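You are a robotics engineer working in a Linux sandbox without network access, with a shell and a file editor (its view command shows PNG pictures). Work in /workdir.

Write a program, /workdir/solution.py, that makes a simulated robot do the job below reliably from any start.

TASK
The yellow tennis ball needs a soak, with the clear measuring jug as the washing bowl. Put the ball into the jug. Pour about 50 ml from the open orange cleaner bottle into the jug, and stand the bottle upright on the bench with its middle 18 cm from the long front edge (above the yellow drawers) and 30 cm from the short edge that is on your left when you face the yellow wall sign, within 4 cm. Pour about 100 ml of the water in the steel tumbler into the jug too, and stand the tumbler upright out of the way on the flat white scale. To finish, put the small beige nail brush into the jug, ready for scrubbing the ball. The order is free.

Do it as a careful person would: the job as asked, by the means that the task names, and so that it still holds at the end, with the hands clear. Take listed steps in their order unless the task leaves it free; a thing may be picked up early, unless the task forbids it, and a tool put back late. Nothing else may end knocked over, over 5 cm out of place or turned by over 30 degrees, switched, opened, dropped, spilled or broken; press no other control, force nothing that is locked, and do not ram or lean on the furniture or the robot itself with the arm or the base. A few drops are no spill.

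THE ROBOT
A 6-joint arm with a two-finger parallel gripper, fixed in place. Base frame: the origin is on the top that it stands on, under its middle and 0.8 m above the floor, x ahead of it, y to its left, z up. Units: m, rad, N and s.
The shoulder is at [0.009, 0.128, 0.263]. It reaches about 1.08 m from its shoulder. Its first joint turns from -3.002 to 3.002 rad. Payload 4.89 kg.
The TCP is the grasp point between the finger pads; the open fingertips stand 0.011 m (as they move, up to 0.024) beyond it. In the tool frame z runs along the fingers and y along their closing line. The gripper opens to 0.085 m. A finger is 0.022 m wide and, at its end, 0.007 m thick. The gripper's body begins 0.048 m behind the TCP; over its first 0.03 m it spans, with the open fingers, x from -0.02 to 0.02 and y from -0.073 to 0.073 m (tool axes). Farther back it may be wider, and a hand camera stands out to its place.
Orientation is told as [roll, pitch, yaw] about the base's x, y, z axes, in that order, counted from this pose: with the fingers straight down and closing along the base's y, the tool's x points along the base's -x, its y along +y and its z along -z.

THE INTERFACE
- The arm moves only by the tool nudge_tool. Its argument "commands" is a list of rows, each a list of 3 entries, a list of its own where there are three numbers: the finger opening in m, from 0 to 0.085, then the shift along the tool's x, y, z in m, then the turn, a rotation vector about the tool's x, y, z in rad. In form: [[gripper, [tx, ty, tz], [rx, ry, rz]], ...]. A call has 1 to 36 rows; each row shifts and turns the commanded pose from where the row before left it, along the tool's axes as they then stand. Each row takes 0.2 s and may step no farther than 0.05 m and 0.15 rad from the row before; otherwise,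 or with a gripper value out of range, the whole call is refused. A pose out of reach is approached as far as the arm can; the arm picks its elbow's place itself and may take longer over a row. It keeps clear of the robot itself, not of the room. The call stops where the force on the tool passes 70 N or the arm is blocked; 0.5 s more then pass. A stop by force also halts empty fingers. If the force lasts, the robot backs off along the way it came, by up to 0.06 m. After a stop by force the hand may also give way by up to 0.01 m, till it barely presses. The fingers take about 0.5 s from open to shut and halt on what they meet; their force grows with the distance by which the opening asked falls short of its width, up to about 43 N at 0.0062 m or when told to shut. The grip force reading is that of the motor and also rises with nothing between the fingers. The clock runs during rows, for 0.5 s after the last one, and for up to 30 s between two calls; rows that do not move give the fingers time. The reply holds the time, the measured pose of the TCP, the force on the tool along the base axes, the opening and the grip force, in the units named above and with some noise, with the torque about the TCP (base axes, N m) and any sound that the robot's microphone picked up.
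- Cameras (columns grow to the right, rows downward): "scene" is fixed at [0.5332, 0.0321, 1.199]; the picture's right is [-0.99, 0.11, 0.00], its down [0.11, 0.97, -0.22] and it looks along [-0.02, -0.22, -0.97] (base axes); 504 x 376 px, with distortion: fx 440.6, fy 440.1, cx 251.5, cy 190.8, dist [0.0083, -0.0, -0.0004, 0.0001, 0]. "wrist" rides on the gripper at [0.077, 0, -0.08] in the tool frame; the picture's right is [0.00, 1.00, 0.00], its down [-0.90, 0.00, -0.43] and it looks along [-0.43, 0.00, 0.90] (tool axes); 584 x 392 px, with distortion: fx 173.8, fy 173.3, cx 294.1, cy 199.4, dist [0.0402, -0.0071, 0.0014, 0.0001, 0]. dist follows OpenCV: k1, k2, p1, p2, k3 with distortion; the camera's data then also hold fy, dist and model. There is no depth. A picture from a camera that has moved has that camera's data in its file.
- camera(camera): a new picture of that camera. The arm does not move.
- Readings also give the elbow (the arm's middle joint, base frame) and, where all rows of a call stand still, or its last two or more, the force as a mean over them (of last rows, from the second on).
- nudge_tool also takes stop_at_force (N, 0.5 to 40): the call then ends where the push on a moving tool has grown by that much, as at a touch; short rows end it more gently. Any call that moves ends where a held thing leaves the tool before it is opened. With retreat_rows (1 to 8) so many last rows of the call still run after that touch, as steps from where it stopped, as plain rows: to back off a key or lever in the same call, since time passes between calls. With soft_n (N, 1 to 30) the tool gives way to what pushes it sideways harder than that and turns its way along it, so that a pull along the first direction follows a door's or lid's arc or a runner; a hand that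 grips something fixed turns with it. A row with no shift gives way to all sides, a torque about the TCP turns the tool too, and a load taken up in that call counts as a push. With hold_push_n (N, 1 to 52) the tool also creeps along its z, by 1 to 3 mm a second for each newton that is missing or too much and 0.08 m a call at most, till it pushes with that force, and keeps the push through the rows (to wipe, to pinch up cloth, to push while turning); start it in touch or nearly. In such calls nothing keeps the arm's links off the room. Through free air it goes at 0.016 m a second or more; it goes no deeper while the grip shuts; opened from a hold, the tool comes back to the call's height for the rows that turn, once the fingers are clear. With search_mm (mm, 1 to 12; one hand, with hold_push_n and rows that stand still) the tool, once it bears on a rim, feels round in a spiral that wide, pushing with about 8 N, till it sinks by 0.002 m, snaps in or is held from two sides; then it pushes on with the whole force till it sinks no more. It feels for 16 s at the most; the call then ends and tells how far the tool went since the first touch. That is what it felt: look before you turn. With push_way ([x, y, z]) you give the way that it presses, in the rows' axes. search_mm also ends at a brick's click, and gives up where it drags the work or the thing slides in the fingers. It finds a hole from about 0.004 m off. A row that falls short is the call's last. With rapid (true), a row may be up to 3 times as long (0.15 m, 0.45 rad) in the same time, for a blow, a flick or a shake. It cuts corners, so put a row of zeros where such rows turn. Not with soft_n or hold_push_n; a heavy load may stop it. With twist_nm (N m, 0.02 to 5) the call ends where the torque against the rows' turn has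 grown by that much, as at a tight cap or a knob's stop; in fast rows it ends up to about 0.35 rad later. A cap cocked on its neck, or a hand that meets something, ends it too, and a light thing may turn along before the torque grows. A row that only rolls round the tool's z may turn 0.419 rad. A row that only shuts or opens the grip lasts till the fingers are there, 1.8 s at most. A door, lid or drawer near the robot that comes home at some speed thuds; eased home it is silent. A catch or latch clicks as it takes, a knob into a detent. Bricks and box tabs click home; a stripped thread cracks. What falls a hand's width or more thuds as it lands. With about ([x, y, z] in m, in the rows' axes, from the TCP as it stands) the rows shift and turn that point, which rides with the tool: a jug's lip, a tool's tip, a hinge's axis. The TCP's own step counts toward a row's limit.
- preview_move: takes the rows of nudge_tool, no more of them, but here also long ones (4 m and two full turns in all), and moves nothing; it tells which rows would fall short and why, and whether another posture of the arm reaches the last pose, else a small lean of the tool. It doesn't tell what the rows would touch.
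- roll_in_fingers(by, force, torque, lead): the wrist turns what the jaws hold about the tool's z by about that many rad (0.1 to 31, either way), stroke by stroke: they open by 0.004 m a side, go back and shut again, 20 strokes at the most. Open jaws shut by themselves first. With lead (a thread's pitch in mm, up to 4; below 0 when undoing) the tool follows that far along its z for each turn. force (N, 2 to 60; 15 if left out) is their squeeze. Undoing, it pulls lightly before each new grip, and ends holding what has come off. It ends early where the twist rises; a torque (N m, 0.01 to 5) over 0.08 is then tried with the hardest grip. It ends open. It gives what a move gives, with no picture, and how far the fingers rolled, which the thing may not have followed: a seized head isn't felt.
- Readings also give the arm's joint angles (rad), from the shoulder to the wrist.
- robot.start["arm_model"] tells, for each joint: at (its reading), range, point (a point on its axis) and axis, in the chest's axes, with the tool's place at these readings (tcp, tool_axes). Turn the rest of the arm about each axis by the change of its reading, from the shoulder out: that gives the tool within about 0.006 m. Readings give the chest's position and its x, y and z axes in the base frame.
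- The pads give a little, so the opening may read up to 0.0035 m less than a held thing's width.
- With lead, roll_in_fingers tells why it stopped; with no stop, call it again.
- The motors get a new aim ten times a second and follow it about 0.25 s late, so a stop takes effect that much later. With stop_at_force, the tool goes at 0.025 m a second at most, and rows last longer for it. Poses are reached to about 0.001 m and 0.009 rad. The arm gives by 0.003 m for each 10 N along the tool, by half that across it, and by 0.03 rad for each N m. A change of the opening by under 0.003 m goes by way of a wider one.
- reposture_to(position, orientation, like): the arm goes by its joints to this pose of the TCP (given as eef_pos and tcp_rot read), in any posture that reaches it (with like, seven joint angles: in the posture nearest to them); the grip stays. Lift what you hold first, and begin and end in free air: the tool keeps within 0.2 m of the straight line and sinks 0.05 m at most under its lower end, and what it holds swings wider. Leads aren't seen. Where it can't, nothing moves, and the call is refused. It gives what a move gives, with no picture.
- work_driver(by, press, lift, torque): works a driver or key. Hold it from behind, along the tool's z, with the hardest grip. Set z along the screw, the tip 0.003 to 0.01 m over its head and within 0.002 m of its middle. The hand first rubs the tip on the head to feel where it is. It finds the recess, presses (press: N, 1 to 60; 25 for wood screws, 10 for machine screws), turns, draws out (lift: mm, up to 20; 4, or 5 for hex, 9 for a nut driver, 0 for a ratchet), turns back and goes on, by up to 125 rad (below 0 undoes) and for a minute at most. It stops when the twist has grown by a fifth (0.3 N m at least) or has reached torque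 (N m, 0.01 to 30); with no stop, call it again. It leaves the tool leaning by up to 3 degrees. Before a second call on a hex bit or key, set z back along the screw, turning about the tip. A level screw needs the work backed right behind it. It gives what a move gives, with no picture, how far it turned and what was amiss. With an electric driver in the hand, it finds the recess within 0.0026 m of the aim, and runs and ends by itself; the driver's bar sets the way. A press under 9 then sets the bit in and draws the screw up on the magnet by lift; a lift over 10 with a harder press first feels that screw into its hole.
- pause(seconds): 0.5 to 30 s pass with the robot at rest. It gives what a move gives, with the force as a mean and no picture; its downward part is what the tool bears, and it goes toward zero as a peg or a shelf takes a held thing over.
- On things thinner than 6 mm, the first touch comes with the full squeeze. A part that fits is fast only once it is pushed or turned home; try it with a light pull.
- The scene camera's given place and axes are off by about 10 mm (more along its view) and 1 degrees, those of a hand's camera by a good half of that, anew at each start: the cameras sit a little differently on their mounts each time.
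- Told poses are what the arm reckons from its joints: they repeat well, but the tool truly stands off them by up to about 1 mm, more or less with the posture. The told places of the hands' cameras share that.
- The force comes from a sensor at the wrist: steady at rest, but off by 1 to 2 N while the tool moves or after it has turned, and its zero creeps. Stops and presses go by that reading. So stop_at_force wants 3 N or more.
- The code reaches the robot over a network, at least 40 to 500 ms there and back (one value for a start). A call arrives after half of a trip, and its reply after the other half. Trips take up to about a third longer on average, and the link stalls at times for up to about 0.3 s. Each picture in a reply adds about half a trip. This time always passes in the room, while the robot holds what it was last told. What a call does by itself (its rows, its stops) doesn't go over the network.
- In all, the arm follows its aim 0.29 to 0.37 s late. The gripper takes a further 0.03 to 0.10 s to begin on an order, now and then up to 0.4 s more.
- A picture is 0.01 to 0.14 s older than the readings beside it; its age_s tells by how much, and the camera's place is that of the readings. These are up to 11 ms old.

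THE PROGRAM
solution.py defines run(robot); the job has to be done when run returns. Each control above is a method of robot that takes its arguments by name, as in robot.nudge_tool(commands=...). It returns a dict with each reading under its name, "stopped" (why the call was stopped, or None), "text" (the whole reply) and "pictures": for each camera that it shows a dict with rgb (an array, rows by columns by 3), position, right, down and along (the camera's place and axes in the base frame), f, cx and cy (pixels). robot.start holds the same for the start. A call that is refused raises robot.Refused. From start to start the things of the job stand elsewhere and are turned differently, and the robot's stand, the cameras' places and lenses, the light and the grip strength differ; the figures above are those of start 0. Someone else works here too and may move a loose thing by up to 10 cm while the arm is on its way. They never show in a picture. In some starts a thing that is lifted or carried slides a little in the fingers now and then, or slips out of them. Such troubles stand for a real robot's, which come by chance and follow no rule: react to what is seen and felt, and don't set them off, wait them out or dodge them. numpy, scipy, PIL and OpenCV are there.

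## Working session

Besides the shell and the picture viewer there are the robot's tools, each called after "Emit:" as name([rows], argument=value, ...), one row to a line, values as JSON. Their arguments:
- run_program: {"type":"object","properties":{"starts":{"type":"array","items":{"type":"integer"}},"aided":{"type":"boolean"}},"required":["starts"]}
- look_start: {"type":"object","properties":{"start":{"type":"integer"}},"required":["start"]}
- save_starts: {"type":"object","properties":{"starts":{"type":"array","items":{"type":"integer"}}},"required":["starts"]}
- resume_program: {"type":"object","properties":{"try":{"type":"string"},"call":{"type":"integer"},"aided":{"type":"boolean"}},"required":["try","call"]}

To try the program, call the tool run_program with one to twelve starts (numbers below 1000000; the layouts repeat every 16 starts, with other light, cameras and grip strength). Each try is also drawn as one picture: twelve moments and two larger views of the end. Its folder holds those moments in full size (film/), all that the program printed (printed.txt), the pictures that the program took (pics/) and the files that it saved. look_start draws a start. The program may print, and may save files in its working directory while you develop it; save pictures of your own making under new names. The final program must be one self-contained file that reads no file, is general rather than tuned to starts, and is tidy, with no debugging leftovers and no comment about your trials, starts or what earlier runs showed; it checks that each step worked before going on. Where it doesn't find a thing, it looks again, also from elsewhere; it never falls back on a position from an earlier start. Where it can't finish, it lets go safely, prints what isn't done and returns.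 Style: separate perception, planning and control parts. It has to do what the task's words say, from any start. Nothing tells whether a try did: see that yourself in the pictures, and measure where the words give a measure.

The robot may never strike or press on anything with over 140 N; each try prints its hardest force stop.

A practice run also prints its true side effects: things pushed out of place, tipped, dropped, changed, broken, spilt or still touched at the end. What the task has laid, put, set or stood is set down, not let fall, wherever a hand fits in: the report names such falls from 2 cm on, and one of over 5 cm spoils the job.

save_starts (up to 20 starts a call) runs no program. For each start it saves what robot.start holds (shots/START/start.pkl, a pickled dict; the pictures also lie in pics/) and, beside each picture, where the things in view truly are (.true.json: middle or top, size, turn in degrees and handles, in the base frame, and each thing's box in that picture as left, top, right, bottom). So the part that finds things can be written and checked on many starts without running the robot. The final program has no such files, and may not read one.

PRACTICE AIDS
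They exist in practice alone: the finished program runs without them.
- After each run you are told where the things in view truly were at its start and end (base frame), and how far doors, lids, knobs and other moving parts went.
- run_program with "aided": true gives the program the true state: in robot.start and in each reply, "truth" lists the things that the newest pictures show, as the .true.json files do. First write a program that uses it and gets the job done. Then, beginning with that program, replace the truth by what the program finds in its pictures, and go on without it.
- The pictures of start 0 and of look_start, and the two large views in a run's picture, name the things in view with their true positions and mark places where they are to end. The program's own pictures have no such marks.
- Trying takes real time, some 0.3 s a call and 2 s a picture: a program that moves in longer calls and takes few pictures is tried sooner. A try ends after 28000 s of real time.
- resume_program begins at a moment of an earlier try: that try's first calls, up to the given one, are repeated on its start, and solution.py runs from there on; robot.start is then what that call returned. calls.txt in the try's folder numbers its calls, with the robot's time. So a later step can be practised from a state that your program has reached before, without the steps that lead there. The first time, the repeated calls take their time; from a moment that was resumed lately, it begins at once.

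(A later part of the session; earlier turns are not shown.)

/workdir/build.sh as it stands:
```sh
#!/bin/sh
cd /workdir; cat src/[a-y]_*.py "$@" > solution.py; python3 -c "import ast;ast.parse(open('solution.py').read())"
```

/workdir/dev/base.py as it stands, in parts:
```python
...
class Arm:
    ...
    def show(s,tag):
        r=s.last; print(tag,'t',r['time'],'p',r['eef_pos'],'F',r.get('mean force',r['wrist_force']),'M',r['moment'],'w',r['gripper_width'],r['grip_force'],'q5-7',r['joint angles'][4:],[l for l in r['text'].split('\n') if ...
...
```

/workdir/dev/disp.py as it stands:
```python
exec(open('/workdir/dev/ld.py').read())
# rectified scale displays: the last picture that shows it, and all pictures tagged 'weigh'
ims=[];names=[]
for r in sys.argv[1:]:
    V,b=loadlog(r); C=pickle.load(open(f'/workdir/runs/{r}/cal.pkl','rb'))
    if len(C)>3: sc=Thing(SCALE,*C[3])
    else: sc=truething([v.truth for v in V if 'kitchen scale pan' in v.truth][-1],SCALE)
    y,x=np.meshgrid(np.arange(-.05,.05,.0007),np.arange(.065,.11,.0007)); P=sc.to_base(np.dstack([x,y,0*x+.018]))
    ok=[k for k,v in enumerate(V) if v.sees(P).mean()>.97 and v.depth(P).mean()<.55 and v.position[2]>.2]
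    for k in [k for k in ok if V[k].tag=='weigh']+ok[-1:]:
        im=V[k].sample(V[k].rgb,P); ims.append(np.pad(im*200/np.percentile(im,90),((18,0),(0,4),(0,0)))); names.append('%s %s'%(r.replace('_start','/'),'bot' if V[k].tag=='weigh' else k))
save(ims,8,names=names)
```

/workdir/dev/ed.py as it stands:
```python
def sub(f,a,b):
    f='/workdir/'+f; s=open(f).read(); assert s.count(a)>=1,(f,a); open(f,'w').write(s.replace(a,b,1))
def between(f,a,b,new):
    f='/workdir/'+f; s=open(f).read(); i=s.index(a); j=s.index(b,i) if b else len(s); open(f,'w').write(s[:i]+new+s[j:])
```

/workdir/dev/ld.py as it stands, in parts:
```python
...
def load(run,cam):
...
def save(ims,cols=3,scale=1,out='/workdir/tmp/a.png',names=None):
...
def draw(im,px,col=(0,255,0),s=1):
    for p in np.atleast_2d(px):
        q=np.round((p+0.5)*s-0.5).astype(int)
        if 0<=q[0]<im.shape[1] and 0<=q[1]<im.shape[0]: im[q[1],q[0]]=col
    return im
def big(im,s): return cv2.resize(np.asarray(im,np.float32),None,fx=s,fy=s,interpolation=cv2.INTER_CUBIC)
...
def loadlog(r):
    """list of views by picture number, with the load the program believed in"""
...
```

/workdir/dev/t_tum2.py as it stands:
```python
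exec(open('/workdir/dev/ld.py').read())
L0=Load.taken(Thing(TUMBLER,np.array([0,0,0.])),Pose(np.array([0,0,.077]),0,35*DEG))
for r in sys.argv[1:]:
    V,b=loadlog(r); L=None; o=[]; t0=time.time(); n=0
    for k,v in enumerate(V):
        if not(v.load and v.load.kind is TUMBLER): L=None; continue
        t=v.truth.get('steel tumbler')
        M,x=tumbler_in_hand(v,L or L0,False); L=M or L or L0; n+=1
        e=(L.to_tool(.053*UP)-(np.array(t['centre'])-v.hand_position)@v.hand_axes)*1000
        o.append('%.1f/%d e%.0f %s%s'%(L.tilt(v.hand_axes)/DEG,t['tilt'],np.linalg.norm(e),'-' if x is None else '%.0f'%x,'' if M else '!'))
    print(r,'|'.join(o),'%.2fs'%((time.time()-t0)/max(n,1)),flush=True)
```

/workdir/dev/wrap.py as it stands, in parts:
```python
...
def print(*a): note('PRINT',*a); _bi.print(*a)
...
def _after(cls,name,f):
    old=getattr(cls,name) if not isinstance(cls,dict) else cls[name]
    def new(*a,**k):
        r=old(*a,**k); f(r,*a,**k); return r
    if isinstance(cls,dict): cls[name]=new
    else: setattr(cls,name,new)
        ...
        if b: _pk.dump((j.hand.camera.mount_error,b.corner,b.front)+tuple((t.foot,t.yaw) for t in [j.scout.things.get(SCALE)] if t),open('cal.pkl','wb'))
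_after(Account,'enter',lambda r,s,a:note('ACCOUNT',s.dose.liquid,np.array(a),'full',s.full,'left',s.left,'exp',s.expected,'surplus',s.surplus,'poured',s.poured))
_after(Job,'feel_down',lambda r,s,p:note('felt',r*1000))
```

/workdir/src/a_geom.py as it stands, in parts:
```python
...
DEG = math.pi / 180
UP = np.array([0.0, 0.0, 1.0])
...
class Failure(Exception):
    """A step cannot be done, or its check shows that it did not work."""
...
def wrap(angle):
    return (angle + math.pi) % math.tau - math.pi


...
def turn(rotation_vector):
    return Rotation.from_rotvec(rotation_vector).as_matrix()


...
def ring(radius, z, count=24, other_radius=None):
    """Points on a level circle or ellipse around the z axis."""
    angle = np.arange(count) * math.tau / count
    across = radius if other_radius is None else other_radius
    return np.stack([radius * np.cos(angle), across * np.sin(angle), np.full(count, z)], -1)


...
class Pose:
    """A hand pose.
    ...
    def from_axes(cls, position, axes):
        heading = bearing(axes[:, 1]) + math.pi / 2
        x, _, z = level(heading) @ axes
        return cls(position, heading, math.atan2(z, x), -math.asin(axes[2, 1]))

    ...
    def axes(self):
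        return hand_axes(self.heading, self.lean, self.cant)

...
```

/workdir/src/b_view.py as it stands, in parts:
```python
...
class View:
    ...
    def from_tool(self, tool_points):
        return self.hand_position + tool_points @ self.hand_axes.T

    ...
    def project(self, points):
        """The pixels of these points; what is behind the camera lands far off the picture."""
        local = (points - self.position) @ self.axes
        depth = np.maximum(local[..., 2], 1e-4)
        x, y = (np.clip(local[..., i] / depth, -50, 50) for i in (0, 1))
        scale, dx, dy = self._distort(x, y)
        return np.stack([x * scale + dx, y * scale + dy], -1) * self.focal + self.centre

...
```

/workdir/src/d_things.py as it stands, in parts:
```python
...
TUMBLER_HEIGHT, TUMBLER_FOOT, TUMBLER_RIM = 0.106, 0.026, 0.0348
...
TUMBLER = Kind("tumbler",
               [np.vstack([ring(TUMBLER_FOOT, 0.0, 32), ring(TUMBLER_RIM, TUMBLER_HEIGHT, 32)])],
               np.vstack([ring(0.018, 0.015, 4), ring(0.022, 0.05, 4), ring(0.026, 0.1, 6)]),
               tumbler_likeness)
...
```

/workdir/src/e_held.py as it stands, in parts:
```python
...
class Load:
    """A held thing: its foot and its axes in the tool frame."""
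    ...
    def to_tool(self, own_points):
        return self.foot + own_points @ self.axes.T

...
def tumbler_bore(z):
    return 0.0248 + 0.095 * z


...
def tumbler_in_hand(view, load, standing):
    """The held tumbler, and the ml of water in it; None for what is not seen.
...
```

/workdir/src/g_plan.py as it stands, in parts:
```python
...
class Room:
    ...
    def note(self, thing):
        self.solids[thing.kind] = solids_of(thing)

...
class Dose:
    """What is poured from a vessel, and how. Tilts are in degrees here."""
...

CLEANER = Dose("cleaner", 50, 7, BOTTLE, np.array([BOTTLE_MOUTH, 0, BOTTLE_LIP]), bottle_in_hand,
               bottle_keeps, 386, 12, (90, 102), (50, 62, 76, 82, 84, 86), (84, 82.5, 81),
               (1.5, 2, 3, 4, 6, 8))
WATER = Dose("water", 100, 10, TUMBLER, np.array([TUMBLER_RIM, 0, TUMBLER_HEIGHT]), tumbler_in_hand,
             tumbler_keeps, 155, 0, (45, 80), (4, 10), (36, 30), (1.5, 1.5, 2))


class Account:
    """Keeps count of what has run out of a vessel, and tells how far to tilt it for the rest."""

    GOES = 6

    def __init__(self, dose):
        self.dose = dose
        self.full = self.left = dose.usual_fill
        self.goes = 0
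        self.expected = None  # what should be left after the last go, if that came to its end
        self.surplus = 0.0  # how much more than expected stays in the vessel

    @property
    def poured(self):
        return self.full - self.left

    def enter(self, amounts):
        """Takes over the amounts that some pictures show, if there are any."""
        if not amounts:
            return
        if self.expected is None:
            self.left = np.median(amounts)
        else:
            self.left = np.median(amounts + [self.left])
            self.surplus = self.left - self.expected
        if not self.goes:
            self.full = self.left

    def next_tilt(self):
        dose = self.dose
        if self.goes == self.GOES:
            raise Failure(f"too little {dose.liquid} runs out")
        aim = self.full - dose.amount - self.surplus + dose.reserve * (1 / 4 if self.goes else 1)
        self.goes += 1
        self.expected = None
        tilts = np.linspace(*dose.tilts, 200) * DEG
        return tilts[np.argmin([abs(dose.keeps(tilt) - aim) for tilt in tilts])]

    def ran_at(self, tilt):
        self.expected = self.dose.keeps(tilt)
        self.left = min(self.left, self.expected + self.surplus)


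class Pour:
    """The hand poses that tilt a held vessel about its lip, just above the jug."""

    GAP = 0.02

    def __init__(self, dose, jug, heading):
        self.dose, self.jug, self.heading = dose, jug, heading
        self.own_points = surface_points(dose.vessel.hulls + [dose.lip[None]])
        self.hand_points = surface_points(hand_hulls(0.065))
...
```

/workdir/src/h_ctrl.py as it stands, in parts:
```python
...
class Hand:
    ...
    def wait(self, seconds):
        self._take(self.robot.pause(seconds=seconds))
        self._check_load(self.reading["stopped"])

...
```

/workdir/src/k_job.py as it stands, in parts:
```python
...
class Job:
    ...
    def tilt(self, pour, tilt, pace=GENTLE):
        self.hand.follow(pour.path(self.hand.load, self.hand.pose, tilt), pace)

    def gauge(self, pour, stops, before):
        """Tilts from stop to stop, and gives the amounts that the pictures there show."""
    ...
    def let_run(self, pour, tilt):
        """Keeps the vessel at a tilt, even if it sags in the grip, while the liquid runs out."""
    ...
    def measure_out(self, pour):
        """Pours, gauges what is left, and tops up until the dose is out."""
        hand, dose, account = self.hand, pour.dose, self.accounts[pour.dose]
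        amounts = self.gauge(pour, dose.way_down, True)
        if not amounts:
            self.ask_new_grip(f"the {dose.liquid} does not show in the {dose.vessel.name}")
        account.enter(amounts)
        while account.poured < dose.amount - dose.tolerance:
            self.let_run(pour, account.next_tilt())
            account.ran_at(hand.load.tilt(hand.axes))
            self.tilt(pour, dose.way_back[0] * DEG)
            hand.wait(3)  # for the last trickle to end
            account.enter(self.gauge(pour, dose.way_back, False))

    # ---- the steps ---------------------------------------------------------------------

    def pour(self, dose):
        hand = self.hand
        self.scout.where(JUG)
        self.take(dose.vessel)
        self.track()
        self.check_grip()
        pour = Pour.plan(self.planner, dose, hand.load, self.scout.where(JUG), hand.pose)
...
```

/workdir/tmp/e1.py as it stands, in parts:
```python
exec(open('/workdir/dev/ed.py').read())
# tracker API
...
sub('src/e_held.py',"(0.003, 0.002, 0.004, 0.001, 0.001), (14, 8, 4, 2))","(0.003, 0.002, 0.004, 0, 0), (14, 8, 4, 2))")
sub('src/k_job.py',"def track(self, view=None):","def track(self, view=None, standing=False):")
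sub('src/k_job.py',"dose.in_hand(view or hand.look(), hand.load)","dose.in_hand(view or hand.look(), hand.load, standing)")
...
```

```bash
cd /workdir; python3 dev/disp.py 027_start{13,12,20,23,27,30}; for s in 13 12 20 23 27 30; do echo == $s; grep -E "ACCOUNT|ran |PRINT|STOPPED|heard|out of reach|LOST|felt|cpu" runs/027_start$s/notes.txt | cut -c1-150; done
```

```text
== 13
 92.9 c51 #24 ACCOUNT cleaner [380.8 378.6 385.1] full 381 left 381 exp None surplus 0 poured 0
126.7 c66 #31 ran 270 aim 94.70 got 94.57
136.3 c73 #34 ACCOUNT cleaner [331.9 326.5 333.8] full 381 left 333 exp 346 surplus -13 poured 47.9
146.4 c75 #34 PRINT Poured about 48 ml of cleaner.
173.0 c87 #37 felt 2.63
225.4 c117 #51 ACCOUNT water [157.  157.1] full 157 left 157 exp None surplus 0 poured 0
242.8 c126 #55 ran 230 aim 69.97 got 70.08
253.8 c131 #57 ACCOUNT water [66.6 60.2] full 157 left 60.2 exp 56.3 surplus 3.86 poured 96.9
258.2 c132 #57 PRINT Poured about 97 ml of water.
287.4 c146 #62 felt 1.43
362.2 c184 #74 STOPPED stopped in row 16: the held thing left the tool; the commanded pose is [429.1  77.8 199.3] [-0.3  0.1  0. ]
363.8 c185 #74 PRINT Trying again, since the brush slipped out of the fingers.
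416.2 c215 #86 STOPPED stopped in row 14: the held thing left the tool; the commanded pose is [667.8  -3.  239.4] [-0.2  0.4  0. ]
416.2 c215 #86 heard: thud
417.8 c216 #86 PRINT Trying again, since the brush slipped out of the fingers.
538.5 c284 #112 felt 1.34
545.0 c286 #112 PRINT Not done: stand the bottle, since there is no room to take the bottle.
545.0 c286 #112 PRINT Not done: stand the tumbler, since there is no room to stand the tumbler.
545.0 c286 #112 cpu 28.5
== 12
104.3 c52 #24 ACCOUNT cleaner [385.  392.5 392.1] full 392 left 392 exp None surplus 0 poured 0
139.2 c67 #31 ran 270 aim 94.22 got 94.56
149.4 c74 #34 ACCOUNT cleaner [345.5 345.4 339.6] full 392 left 345 exp 346 surplus -0.686 poured 46.7
159.8 c76 #34 PRINT Poured about 47 ml of cleaner.
191.4 c89 #37 felt 1.5
263.8 c121 #48 felt 1.63
313.7 c150 #61 ACCOUNT water [157.1 156.9] full 157 left 157 exp None surplus 0 poured 0
331.0 c159 #65 ran 70 aim 69.97 got 69.97
341.9 c164 #67 ACCOUNT water [64.8 64.9] full 157 left 64.8 exp 56.9 surplus 7.95 poured 92.2
346.6 c165 #67 PRINT Poured about 92 ml of water.
377.8 c179 #72 felt 0.635
460.5 c220 #86 STOPPED stopped in row 8: the held thing left the tool; the commanded pose is  [513.2 -46.3 101.6] [ 0.1 -0.4 -0.3]
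462.1 c221 #86 PRINT Trying again, since the brush slipped out of the fingers.
545.9 c268 #106 PRINT The job is done.
545.9 c268 #106 cpu 24.3
== 20
 98.0 c52 #24 ACCOUNT cleaner [385.7 387.3 395.6] full 387 left 387 exp None surplus 0 poured 0
131.1 c67 #31 ran 260 aim 94.40 got 94.58
140.2 c74 #34 ACCOUNT cleaner [344.3 340.9 336.7] full 387 left 343 exp 345 surplus -2.84 poured 44.7
150.1 c76 #34 PRINT Poured about 45 ml of cleaner.
179.9 c89 #37 felt 1.2
247.0 c122 #48 felt 1.19
296.7 c151 #61 ACCOUNT water [157.9 160.2] full 159 left 159 exp None surplus 0 poured 0
313.9 c160 #65 ran 250 aim 69.62 got 69.73
324.8 c165 #67 ACCOUNT water [114.9 105.8] full 159 left 106 exp 58.1 surplus 47.6 poured 53.3
342.3 c174 #71 ran 250 aim 80.00 got 79.98
354.8 c179 #73 ACCOUNT water [] full 159 left 61.3 exp 13.6 surplus 47.6 poured 97.8
360.0 c180 #73 PRINT Poured about 98 ml of water.
389.0 c194 #78 felt 1.1
498.3 c253 #100 PRINT The job is done.
498.3 c253 #100 cpu 31.3
== 23
101.3 c52 #24 ACCOUNT cleaner [395.1 392.  390.1] full 392 left 392 exp None surplus 0 poured 0
134.5 c67 #31 ran 250 aim 94.22 got 93.84
143.9 c74 #34 ACCOUNT cleaner [373.9 379.9 380.8] full 392 left 377 exp 364 surplus 12.9 poured 15.1
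177.5 c89 #41 ran 250 aim 95.13 got 95.10
187.0 c96 #44 ACCOUNT cleaner [353.8 351.6 356.6] full 392 left 353 exp 332 surplus 20.2 poured 39.3
220.6 c111 #51 ran 250 aim 95.43 got 95.23
230.1 c118 #54 ACCOUNT cleaner [337.  348.2 336.4] full 392 left 343 exp 329 surplus 13.3 poured 49.4
240.1 c120 #54 PRINT Poured about 49 ml of cleaner.
270.2 c133 #57 felt 1.98
338.9 c165 #68 felt 1.68
387.1 c194 #81 ACCOUNT water [152.8 155.7] full 154 left 154 exp None surplus 0 poured 0
403.4 c203 #85 ran 100 aim 70.50 got 70.33
414.0 c208 #87 ACCOUNT water [59.8 62.1] full 154 left 59.8 exp 54.9 surplus 4.83 poured 94.5
418.2 c209 #87 PRINT Poured about 94 ml of water.
446.6 c223 #92 felt 0.197
534.3 c268 #108 PRINT Trying again, since the jug does not show where it was.
604.6 c300 #122 PRINT The job is done.
604.6 c300 #122 cpu 23.6
== 27
113.0 c53 #24 ACCOUNT cleaner [389.5 388.  390. ] full 389 left 389 exp None surplus 0 poured 0
149.2 c68 #31 ran 100 aim 94.34 got 94.27
159.9 c75 #34 ACCOUNT cleaner [362.2 362.4 362.1] full 389 left 362 exp 353 surplus 8.85 poured 27.4
196.5 c90 #41 ran 100 aim 95.07 got 94.92
207.2 c97 #44 ACCOUNT cleaner [344.5 342.4 338.9] full 389 left 343 exp 337 surplus 6.4 poured 46
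217.8 c99 #44 PRINT Poured about 46 ml of cleaner.
250.5 c112 #47 felt 1.65
323.5 c144 #58 felt 2.53
376.7 c173 #71 ACCOUNT water [157.1 153.8] full 155 left 155 exp None surplus 0 poured 0
394.9 c182 #75 ran 90 aim 70.33 got 70.03
406.2 c187 #77 ACCOUNT water [56.7 57.7] full 155 left 56.7 exp 56.5 surplus 0.203 poured 98.7
410.8 c188 #77 PRINT Poured about 99 ml of water.
441.6 c202 #82 felt 0.959
561.9 c261 #104 PRINT The job is done.
561.9 c261 #104 cpu 23.4
== 30
 93.9 c52 #24 ACCOUNT cleaner [387.1 389.4 389.9] full 389 left 389 exp None surplus 0 poured 0
126.7 c67 #31 ran 270 aim 94.34 got 94.25
135.7 c74 #34 ACCOUNT cleaner [356.8 353.2 354.6] full 389 left 354 exp 354 surplus 0.477 poured 35.3
168.9 c89 #41 ran 270 aim 94.70 got 94.80
178.0 c96 #44 ACCOUNT cleaner [338.2 339.1 337.5] full 389 left 339 exp 340 surplus -1.4 poured 50.8
187.8 c98 #44 PRINT Poured about 51 ml of cleaner.
215.8 c111 #47 felt 1.7
281.0 c143 #58 felt 1.46
329.4 c172 #71 ACCOUNT water [157.  158.1] full 158 left 158 exp None surplus 0 poured 0
346.3 c181 #75 ran 240 aim 69.80 got 69.79
357.1 c186 #77 ACCOUNT water [59.2 59.2] full 158 left 59.2 exp 57.8 surplus 1.41 poured 98.3
361.5 c187 #77 PRINT Poured about 98 ml of water.
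388.1 c201 #82 felt 0.856
495.2 c261 #104 PRINT The job is done.
495.2 c261 #104 cpu 24.8
```

View /workdir/tmp/a.png

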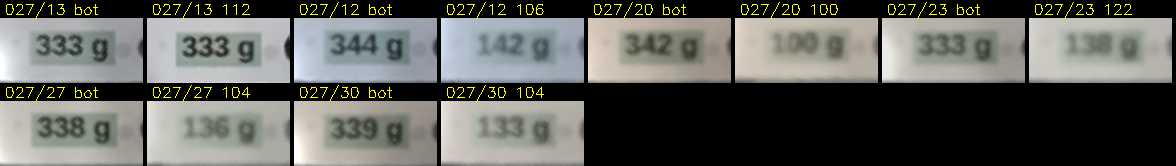

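```bash
cd /workdir && grep -n "track" runs/027_start20/notes.txt | sed -n '28,60p' | cut -c1-120; cat > dev/show.py <<'E'
exec(open('/workdir/dev/ld.py').read())
# show.py run scale cols k...
V,b=loadlog(sys.argv[1]); s=float(sys.argv[2]); ks=[int(k) for k in sys.argv[4:]]
save([V[k].rgb for k in ks],int(sys.argv[3]),s,names=ks)
E
python3 dev/show.py 027_start20 1 3 61 65 66 67 72 73
```

```text
83:286.0 c144 #58 track lean 35.3 tilt 0.6 [-3.6  2.  78.1] 161 
84:290.4 c146 #59 track lean 35.8 tilt 0.5 [-3.8  2.3 78.4] 157 
85:294.6 c149 #60 track lean 35.9 tilt 3.9 [-3.8  2.1 78.2] 158 
88:296.7 c151 #61 track lean 36.3 tilt 10.6 [-3.6  2.  78.2] 160 
92:302.9 c153 #62 track lean 36.3 tilt 61.5 [-6.6  2.5 81. ] None 
93:308.2 c156 #63 track lean 36.3 tilt 69.7 [-4.9  3.3 79.5] None 
94:310.9 c158 #64 track lean 36.3 tilt 69.7 [-4.5  3.1 78.5] None 
95:313.9 c160 #65 track lean 36.3 tilt 69.7 [-4.6  3.  78.4] None 
97:322.3 c163 #66 track lean 31.4 tilt 31.1 [-8.8  3.3 83.6] 115 
98:324.8 c165 #67 track lean 28.6 tilt 27.3 [-7.7  2.2 77.8] 106 
100:330.9 c167 #68 track lean 28.6 tilt 72.0 [-6.4  2.8 79. ] None 
101:336.3 c170 #69 track lean 28.6 tilt 80.0 [-5.5  1.  74.6] None 
102:339.0 c172 #70 track lean 28.6 tilt 80.0 [-5.5  1.  74.6] None 
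103:342.3 c174 #71 track lean 28.6 tilt 80.0 [-5.6  1.  74.6] None 
105:351.8 c177 #72 track lean 28.6 tilt 35.8 [-6.5  2.2 77.4] None 
106:354.8 c179 #73 track lean 28.6 tilt 30.3 [-7.1  1.9 77.6] None 
112:370.6 c186 #76 track lean 28.6 tilt 1.5 [-7.4  1.5 77.3] None 
113:374.4 c188 #77 track lean 28.6 tilt 1.4 [-7.3  1.3 76.6] None 
114:377.6 c190 #78 track lean 28.6 tilt 1.2 [-7.3  1.3 76.6] None 
132:415.3 c209 #84 track lean 0.0 tilt 0.4 [ 0.  0. 35.] None 
150:460.2 c233 #92 track lean 0.0 tilt 24.1 [ 0.   0.  36.8] None 
```

View /workdir/tmp/a.png

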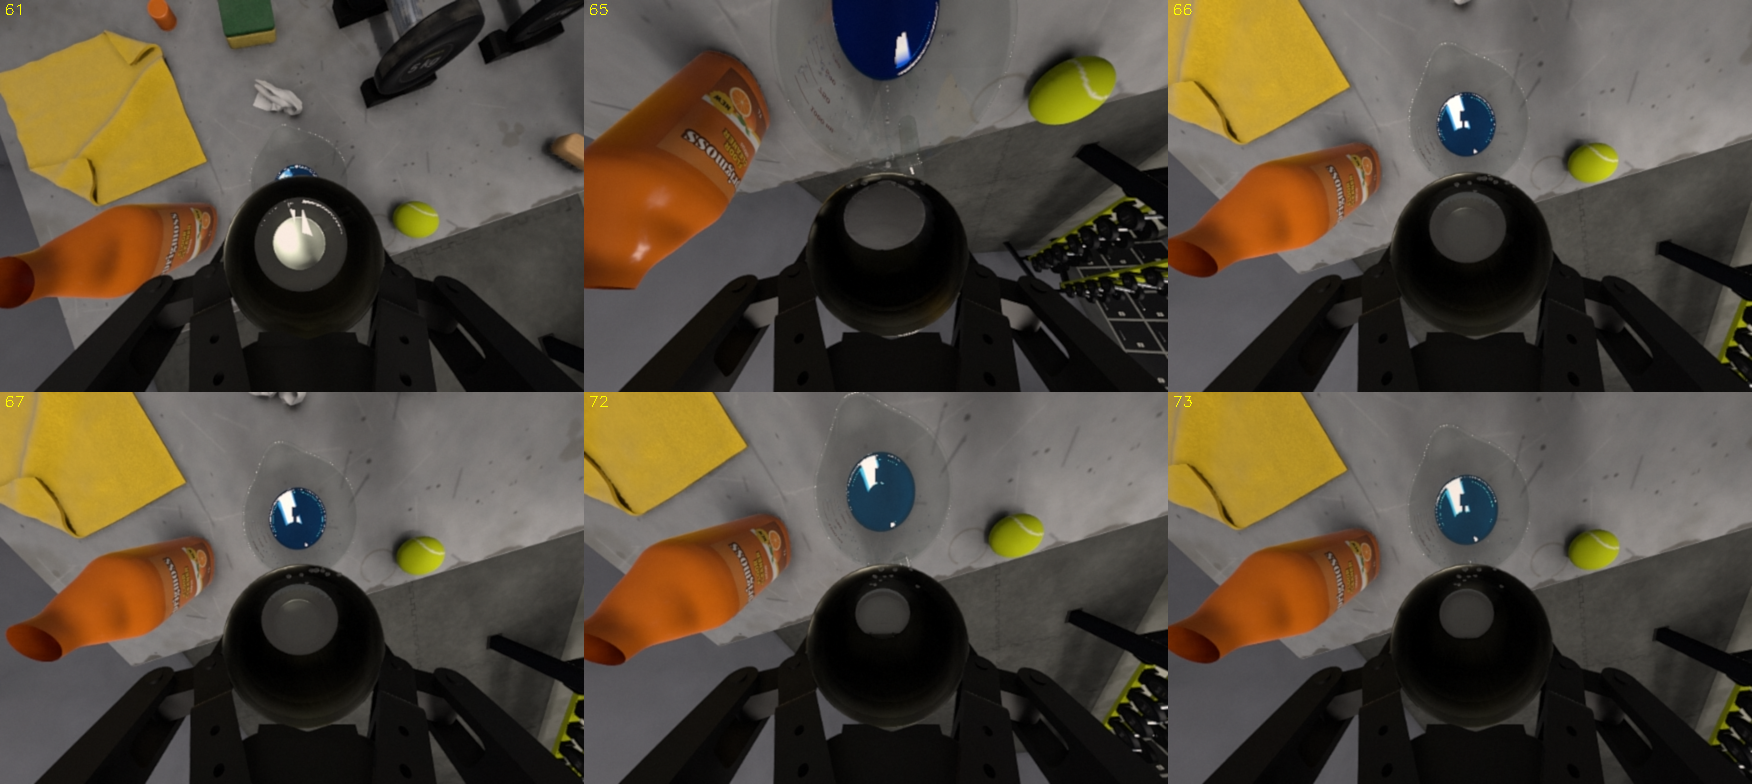

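```bash
cd /workdir && python3 dev/t_tum2.py 027_start20; cat > dev/t_tum3.py <<'E'
exec(open('/workdir/dev/ld.py').read())
V,b=loadlog(sys.argv[1]); ims=[]
for k in map(int,sys.argv[2:]):
    v=V[k]; M,x=tumbler_in_hand(v,v.load,False); t=v.truth['steel tumbler']
    im=big(255*(v.rgb/255)**.55,3)
    rim=ring(TUMBLER_RIM,TUMBLER_HEIGHT,120)
    draw(im,v.project(v.from_tool(M.to_tool(rim))),(255,0,0),3)
    P=Pose.from_axes(v.hand_position,v.hand_axes); tl=t['tilt']*DEG
    A=P.axes.T@turn(P.heading*UP)@turn([0,tl,0]); T=Load(TUMBLER,P.to_tool(np.array(t['centre']))-A[:,2]*.053,A)
    draw(im,v.project(v.from_tool(T.to_tool(rim))),(0,255,0),3); draw(im,v.project(v.from_tool(T.to_tool(ring(tumbler_bore(.004),.004,60)))),(0,255,0),3)
    print(k,x,M.tilt(v.hand_axes)/DEG,t['tilt'],M.grasp_point*1e3,T.grasp_point*1e3,(M.to_tool(TUMBLER_HEIGHT*UP)-T.to_tool(TUMBLER_HEIGHT*UP))@T.axes*1e3)
    ims.append(im[450:1080,600:1200])
save(ims,3)
E
python3 dev/t_tum3.py 027_start20 65 66 67
```

```text
027_start20 0.7/0 e2 159|0.5/1 e2 158|0.4/1 e3 157|3.7/3 e3 158|10.5/9 e3 160|61.4/52 e6 -|69.6/60 e6 -|69.6/60 e6 -|69.6/60 e5 -|31.1/26 e8 115|27.3/25 e2 106|71.9/70 e3 -|79.9/78 e3 -|79.9/78 e3 -|79.9/77 e3 -|35.8/33 e2 -|30.2/28 e2 -|1.4/3 e2 -|3.5/0 e2 -|1.4/2 e3 -|1.4/2 e2 -|1.2/3 e2 - 0.65s
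65 None 69.66026251206635 60 [-4.60653941  2.99237107 78.43034911] [-4.73996192 -0.18286859 77.87729912] [ 4.4402081  -3.39559778 -1.74727691]
66 114.81300619248744 31.03649146074995 26 [-8.78817854  3.27337282 83.45664562] [-6.8700326  -0.10677836 76.72343261] [ 3.90882619 -4.08454643 -7.73257884]
67 105.77511724050677 27.32529943931605 25 [-7.72033798  2.2375416  77.81093218] [-6.50733390e+00  6.14120691e-02  7.66753960e+01] [ 2.37281145 -2.69996814 -1.52619486]
```

View /workdir/tmp/a.png

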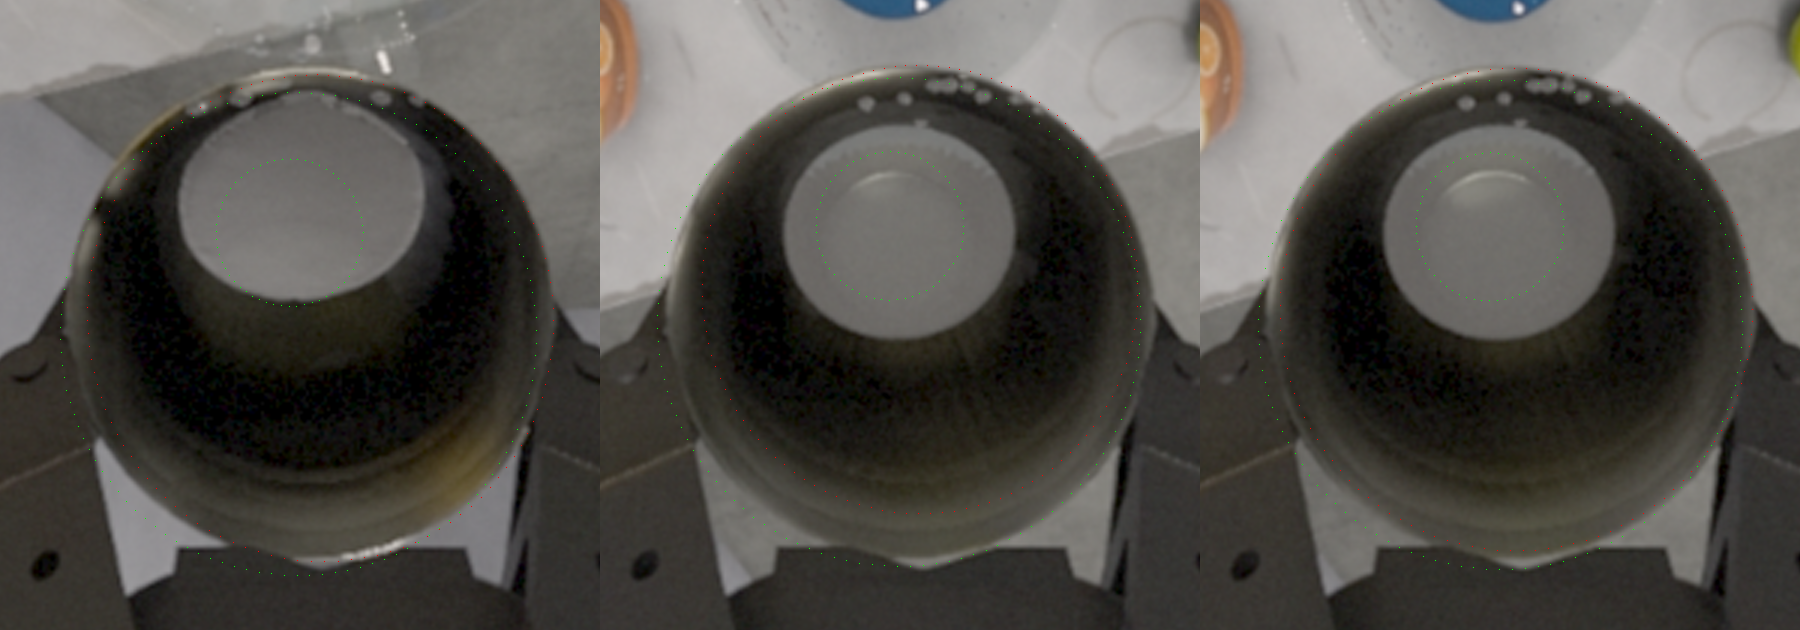

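```bash
cd /workdir && cat > /tmp/e2.py <<'E'
exec(open('/workdir/dev/ed.py').read())
between('src/g_plan.py','class Account:','class Pour:','''class Account:
    """Keeps count of what has run out of a vessel, and tells how far to tilt it for the rest."""

    GOES = 6

    def __init__(self, dose):
        self.dose = dose
        self.full = self.left = dose.usual_fill
        self.goes = 0
        self.surplus = 0.0  # how much more stays in the vessel than its tilt lets expect

    @property
    def poured(self):
        return self.full - self.left

    def before_go(self, amounts):
        """Enters the amounts that some pictures show, if there are any."""
        if amounts:
            self.left = np.median(amounts)
        if not self.goes:
            self.full = self.left

    def next_tilt(self):
        dose = self.dose
        if self.goes == self.GOES:
            raise Failure(f"too little {dose.liquid} runs out")
        aim = self.full - dose.amount + (-self.surplus if self.goes else dose.reserve)
        self.goes += 1
        tilts = np.linspace(*dose.tilts, 200) * DEG
        return tilts[np.argmin([abs(dose.keeps(tilt) - aim) for tilt in tilts])]

    def after_go(self, tilt, amounts):
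        """Enters what should be left after a tilt, and what the pictures show of it."""
        expected = self.dose.keeps(tilt)
        self.left = np.median(amounts + [min(self.left, expected + self.surplus)])
        if amounts:
            self.surplus = self.left - expected


''')
sub('src/g_plan.py','Dose("cleaner", 50, 7,','Dose("cleaner", 50, 5,')
sub('src/g_plan.py','(4, 10), (36, 30), (1.5','(4, 10), (36, 30, 24), (1.5')
sub('src/g_plan.py','Dose("water", 100, 10,','Dose("water", 100, 9,')
between('src/k_job.py','        account.enter(amounts)','    # ---- the steps','''        account.before_go(amounts)
        while account.poured < dose.amount - dose.tolerance:
            self.let_run(pour, account.next_tilt())
            steepest = hand.axes
            self.tilt(pour, dose.way_back[0] * DEG)
            hand.wait(3)  # for the last trickle to end
            amounts = self.gauge(pour, dose.way_back, False)
            account.after_go(hand.load.tilt(steepest), amounts)

''')
s=open('/workdir/dev/wrap.py').read()
s=s[:s.index("_after(Account,'enter'")]+'''_after(Account,'before_go',lambda r,s,a:note('ACCOUNT',s.dose.liquid,np.array(a),'full',s.full,'left',s.left))
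_after(Account,'after_go',lambda r,s,t,a:note('ACCOUNT',s.dose.liquid,np.array(a),'tilt %.2f'%(t/DEG),'left',s.left,'surplus',s.surplus,'poured',s.poured))
_after(Job,'feel_down',lambda r,s,p:note('felt',r*1000))
'''
open('/workdir/dev/wrap.py','w').write(s)
E
python3 /tmp/e2.py; ./build.sh; awk 'length>100' src/*.py; grep -B14 -A12 "jug does not show" runs/027_start23/notes.txt | cut -c1-130; echo; sed -n '/felt 2.63/,/ACCOUNT water/p' runs/027_start13/notes.txt | head -20 | cut -c1-130; grep -A40 "PRINT Poured about 97" runs/027_start13/notes.txt | grep -v watch | cut -c1-140;  grep -E "brush|heard" runs/027_start13/notes.txt | cut -c1-130
```

```text
506.6 c254 #103 watch brush [-0.6  1.2] -0.654 0.635
506.6 c254 #103 watch brush [-0.2  0.3] 0.0893 0.635
509.3 c256 #104 watch brush [0.3 0.4] -0.666 0.649
509.3 c256 #104 watch brush [-0.  0.] 0.0141 0.648
511.9 c258 #105 watch brush [0.3 0.2] -0.544 0.638
511.9 c258 #105 watch brush [-0.1 -0.1] -0.292 0.636
514.9 c260 #106 watch brush [0.3 0.2] 0.115 0.569
514.9 c260 #106 watch brush [-4.6 -6.7] -2.59 0.572
519.5 c262 #106 width 0.0356 31.8
519.5 c262 #106 track lean 0.0 tilt 0.1 [ 0.  0. 32.] None 
530.6 c266 #107 watch jug [-0.5  2.7] 0 0.271
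530.6 c266 #107 watch jug [11.3 -7.6] 0 0.274
534.3 c268 #108 watch jug [-7.9  6.5] 0 0.104
534.3 c268 #108 watch jug [ 2.6 10.2] 0 0.134
534.3 c268 #108 PRINT Trying again, since the jug does not show where it was.
575.1 c282 #114 found jug [772.5 -22. ] 285 0.396 5
578.7 c284 #115 watch jug [-0.4  1. ] 0 0.334
578.7 c284 #115 watch jug [-1.8 -0.1] 0 0.155
582.4 c286 #116 watch jug [-0.2  0.8] 0 0.26
582.4 c286 #116 watch jug [5.9 2.1] 0 0.244
595.3 c294 #118 watch jug [-0.  -0.9] 0 0.331
595.3 c294 #118 watch jug [ 0.1 -0.1] 0 0.331
595.3 c294 #118 area brush_likeness 39.5
598.9 c297 #120 watch bottle [-0.1  0.5] 2.54 0.383
598.9 c297 #120 watch bottle [ 4.4 -7.1] -33.6 0.0764
604.6 c300 #122 watch tumbler [ 0.7 -0.5] 0 0.719
604.6 c300 #122 watch tumbler [ 0.3 -0.2] 0 0.709

173.0 c87 #37 felt 2.63
187.4 c96 #42 watch jug [-1.4  0.7] 0 0.355
187.4 c96 #42 watch jug [ 0.3 -1.6] 0 0.365
187.4 c96 #42 area cleaner_likeness 66.7
187.4 c96 #42 grasp tumbler [230.  35.   0.] [ 0.  0. 77.]
191.4 c98 #43 watch tumbler [ 0.1 -1. ] 0 0.389
191.4 c98 #43 watch tumbler [-0.6 -2.5] 0 0.388
194.1 c100 #44 watch tumbler [1.6 2.8] 0 0.503
194.1 c100 #44 watch tumbler [-1.6 -1.5] 0 0.5
196.7 c102 #45 watch tumbler [1.1 2.8] 0 0.383
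196.7 c102 #45 watch tumbler [-0.3  0.9] 0 0.382
199.8 c104 #46 watch tumbler [0.7 1.3] 0 0.388
199.8 c104 #46 watch tumbler [0.6 1.3] 0 0.388
204.6 c106 #46 width 0.0672 34.2
204.6 c107 #47 track lean 35.0 tilt 0.0 [-0.8  1.  75.6] None 
211.9 c110 #48 track lean 35.0 tilt 0.7 [-1.2  0.1 75.7] 155 
218.7 c112 #49 track lean 35.6 tilt 1.0 [-1.3  0.2 76.7] 158 
223.0 c115 #50 track lean 35.7 tilt 4.2 [-1.3  0.1 76.5] 157 
223.0 c115 #50 watch jug [1.4 0.1] 0 0.335
223.0 c115 #50 watch jug [-2.2  0.3] 0 0.336
258.2 c132 #57 PRINT Poured about 97 ml of water.
265.4 c136 #59 set_down [240.   35.9   0. ] [ 9.  15.6  0. ] z 77
271.6 c138 #60 track lean 35.1 tilt 0.8 [-1.7  0.5 77.4] 60.9 
274.8 c140 #61 track lean 34.9 tilt 1.5 [-1.6  0.5 77. ] 60.4 
277.3 c142 #62 track lean 34.8 tilt 0.7 [-1.6  0.5 76.7] 59.9 
286.7 c145 #62 touch stopped in row 6: the force on the tool changed by as much as was aske [307.1 -91.6  78. ] [0.2 2.4 6.6]
287.4 c146 #62 touch stopped in row 1: the force on the tool changed by as much as was aske [307.1 -91.3  78.1] [0.7 1.7 1.3]
287.4 c146 #62 felt 1.43
293.9 c148 #62 grasp ball [240.   0.   0.] [ 0.  0. 35.]
309.9 c158 #66 width 0.0532 6.6
309.9 c158 #66 track lean 0.0 tilt 0.1 [ 0.  0. 35.] None 
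338.3 c172 #70 area ball_likeness 28.4
338.3 c172 #70 grasp brush [227.6   0.    0. ] [ 0.  0. 32.]
355.1 c182 #74 width 0.0356 36.9
355.1 c182 #74 track lean 0.0 tilt 0.4 [ 0.  0. 32.] None 
362.2 c184 #74 STOPPED stopped in row 16: the held thing left the tool; the commanded pose is [429.1  77.8 199.3] [-0.3  0.1  0. ]
363.8 c185 #74 PRINT Trying again, since the brush slipped out of the fingers.
 37.1 c22 #11 found brush [429.5  78.1] 47.6 0.658 11
338.3 c172 #70 grasp brush [227.6   0.    0. ] [ 0.  0. 32.]
342.0 c174 #71 watch brush [-0.1 -0.1] -0.174 0.657
342.0 c174 #71 watch brush [ 2.4 -1.3] 0.0218 0.655
344.8 c176 #72 watch brush [0.  0.1] -0.2 0.629
344.8 c176 #72 watch brush [ 0.1 -1.7] -0.946 0.631
347.4 c178 #73 watch brush [-0.2  0.1] -0.438 0.606
347.4 c178 #73 watch brush [-0.2 -2.1] -0.992 0.606
350.5 c180 #74 watch brush [-0.5  0. ] -0.238 0.573
350.5 c180 #74 watch brush [ 2.2 -2.7] 0.366 0.574
363.8 c185 #74 PRINT Trying again, since the brush slipped out of the fingers.
375.0 c191 #76 area brush_likeness 0
388.7 c202 #82 found brush [429.8  41.4] -10.8 0.768 5
388.7 c202 #82 grasp brush [169.2   0.    0. ] [ 0.  0. 32.]
392.6 c204 #83 watch brush [-0.   0.1] -0.292 0.676
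392.6 c204 #83 watch brush [ 0.1 -1.6] 0.361 0.677
395.4 c206 #84 watch brush [0.5 0.5] -0.976 0.664
395.4 c206 #84 watch brush [1.1 3.3] -0.0714 0.664
398.0 c208 #85 watch brush [0.4 0.6] -0.013 0.657
398.0 c208 #85 watch brush [-13.9   3.1] 2.62 0.66
401.1 c210 #86 watch brush [0.4 0. ] -0.24 0.59
401.1 c210 #86 watch brush [1.4 3.5] 1.69 0.593
416.2 c215 #86 heard: thud
417.8 c216 #86 PRINT Trying again, since the brush slipped out of the fingers.
427.1 c222 #88 area brush_likeness 0
440.9 c233 #94 found brush [623.7  10.7] 0.0496 0.719 5
440.9 c233 #94 grasp brush [180.   0.   0.] [-20.  -0.  32.]
445.7 c235 #95 watch brush [0.  0.5] -1.08 0.667
445.7 c235 #95 watch brush [-0.3  0.3] -0.858 0.665
448.6 c237 #96 watch brush [0.7 0.7] -0.0958 0.64
448.6 c237 #96 watch brush [-0.7  0.2] -0.576 0.639
451.1 c239 #97 watch brush [0.1 0.5] -0.353 0.631
451.1 c239 #97 watch brush [-0.   0.1] 0.266 0.628
454.2 c241 #98 watch brush [0.5 0. ] -0.145 0.558
454.2 c241 #98 watch brush [-0.4  0. ] -0.0911 0.559
488.6 c258 #102 area brush_likeness 39.2
```

View /workdir/runs/027_start23/film.png

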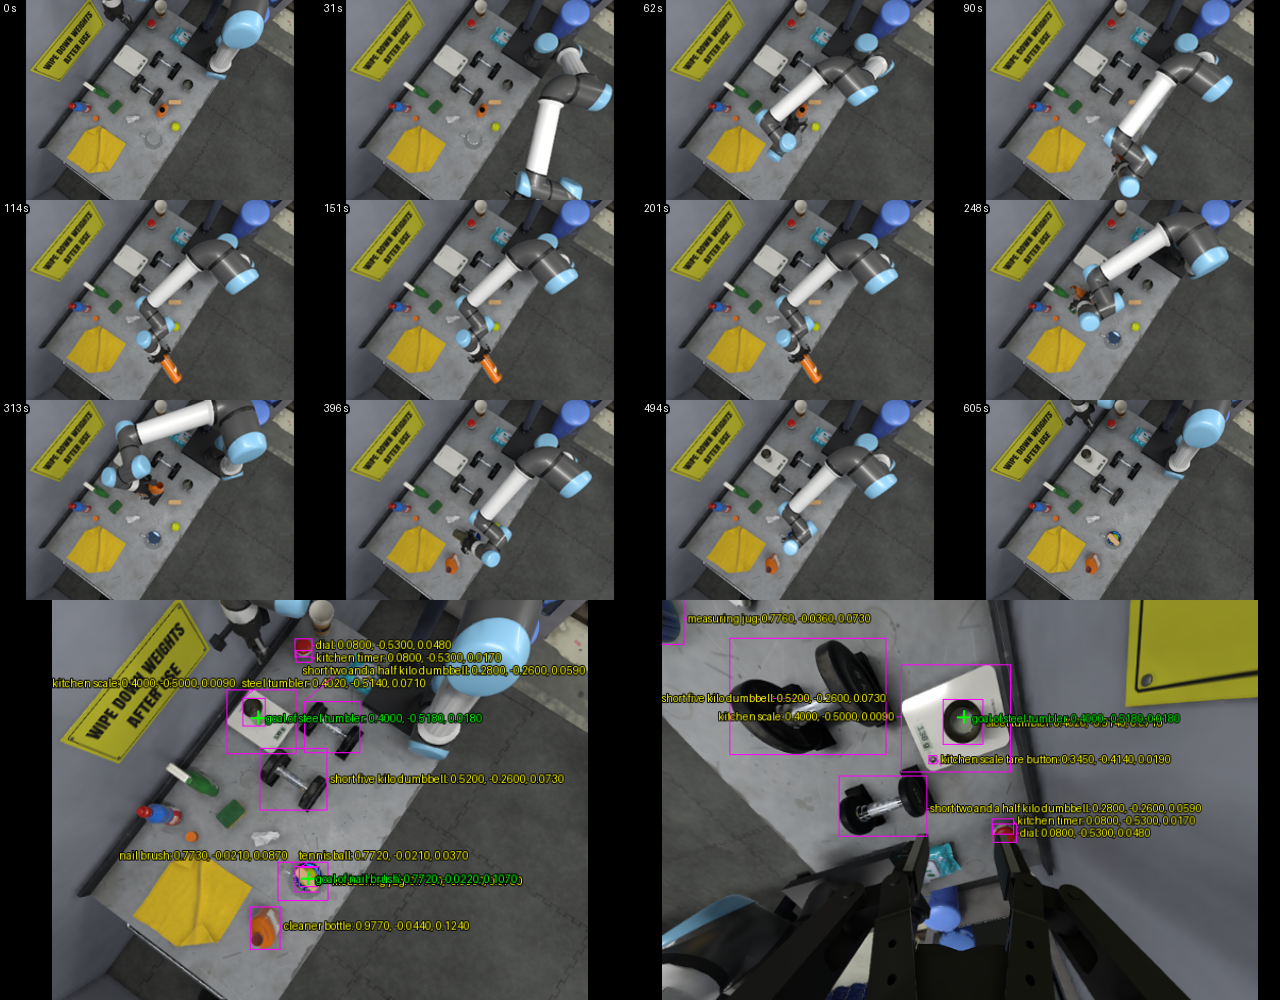

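```bash
cd /workdir && cat dev/t_plan.py; ls dev tmp | head -120
```

```text
exec(open('/workdir/dev/ld.py').read())
import os
def layout(r):
    f='/workdir/tmp/lay_%s.pkl'%r
    if not os.path.exists(f):
        V,T,b=loadcal(r); C=[Colours(v,b) for v in V.values()]; pickle.dump((T,b.corner,b.front,clutter_heights(C,b,MAP_STEP)),open(f,'wb'))
    T,c,fr,h=pickle.load(open(f,'rb')); return T,Bench(c,fr),h
kin=Kinematics(pickle.load(open('/workdir/shots/0/start.pkl','rb')))
def go(goal,body):
    global now
    ps=P.route(now,goal,body); now=ps[-1][-1]; return ps[1][0].position[2]
if __name__=='__main__':
  for r in [SURV[int(i)] for i in sys.argv[1:]] or SURV:
    T,b,h=layout(r); t0=time.time()
    th={k:truething(T,k) for k in KINDS}; room=Room(b,h,th.values())
    P=Planner(kin,room); now=Pose(np.array([.3,0,.45]),math.pi,0.4); s=r[-2:]
    try:
      for k,dose in ((BOTTLE,CLEANER),(TUMBLER,WATER),(BALL,0),(BRUSH,0)):
        t=th[k]; g,ap=P.grasp(t,now); body=P.body(GRIPS[k].opening); c=P.clearance([g]+[g.shifted(x) for x in ap],body,[k]); go(g.shifted(ap[0]),body)
        s+=' |%s %3.0f %2.0f %.0f %.0f c%2.0f'%(k.name[:2],g.heading/DEG,g.lean/DEG,g.cant/DEG,distance(g.position,t.foot)*1000,min(c*1000,99)); L=Load.taken(t,g); room.forget(k); now=g.shifted(.17*UP); body=P.body(.06,L)
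        if dose:
            p=Pour.plan(P,dose,L,th[JUG],now); z=go(p.pose(L,0),body); pl=b.point(.3,.18) if k is BOTTLE else th[SCALE].to_base(SCALE_PAN)
            d,cl=P.set_down(L,pl,now,None if k is BOTTLE else SCALE); z2=go(d.shifted(.17*UP),body); s+=' p%3.0f %.2f s%3.0f c%2.0f %.2f'%(p.heading/DEG,z,d.heading/DEG,min(99,1000*P.clearance([d],P.body(.085),[SCALE])),z2); now=d.shifted(cl); room.note(Thing(k,pl,d.heading))
        else:
            d=P.release(L,th[JUG],now); z=go(d.shifted(.12*UP),body); s+=' r%3.0f %.2f'%(d.heading/DEG,z)
    except Failure as e: s+=' FAIL %s'%e
    print(s,'%.0fs'%(time.time()-t0),flush=True)
dev:
base.py
bot.py
cam.py
ctl0.py
disp.py
e1.py
e2.py
e3.py
e4.py
e5.py
e6.py
e7.py
e8.py
e9.py
ed.py
kin.py
ld.py
mont.py
plot.py
s0.py
s1.py
sheet.py
show.py
t_b0.py
t_b1.py
t_b2.py
t_b3.py
t_b4.py
t_dbg.py
t_dbg2.py
t_dbg3.py
t_edge.py
t_fa.py
t_g3.py
t_g4.py
t_g5.py
t_g6.py
t_g7.py
t_g8.py
t_gauge.py
t_gauge2.py
t_map.py
t_mouth.py
t_plan.py
t_self.py
t_trk.py
t_tum.py
t_tum2.py
t_tum3.py
t_watch.py
weigh.py
wrap.py
x1.py
x2.py
x3.py
x4.py
x5.py
x6.py
x7.py
xw.py

tmp:
a.png
b.png
b1.txt
bot.pkl
botfit.pkl
cal.pkl
cont.pkl
e.py
e1.py
edge.pkl
fix0.npy
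lay_013_start0.pkl
lay_013_start1.pkl
lay_013_start10.pkl
lay_013_start11.pkl
lay_013_start2.pkl
lay_013_start3.pkl
lay_013_start4.pkl
lay_013_start5.pkl
lay_013_start6.pkl
lay_013_start7.pkl
lay_013_start8.pkl
lay_013_start9.pkl
lay_014_start13.pkl
lay_014_start14.pkl
lay_014_start15.pkl
p.py
prof.pkl
scenes0.png
scenes1.png
scenes2.png
scenes3.png
src_bak_0715
t.py
tab.py
tong.pkl
v.py
wr.pkl
```

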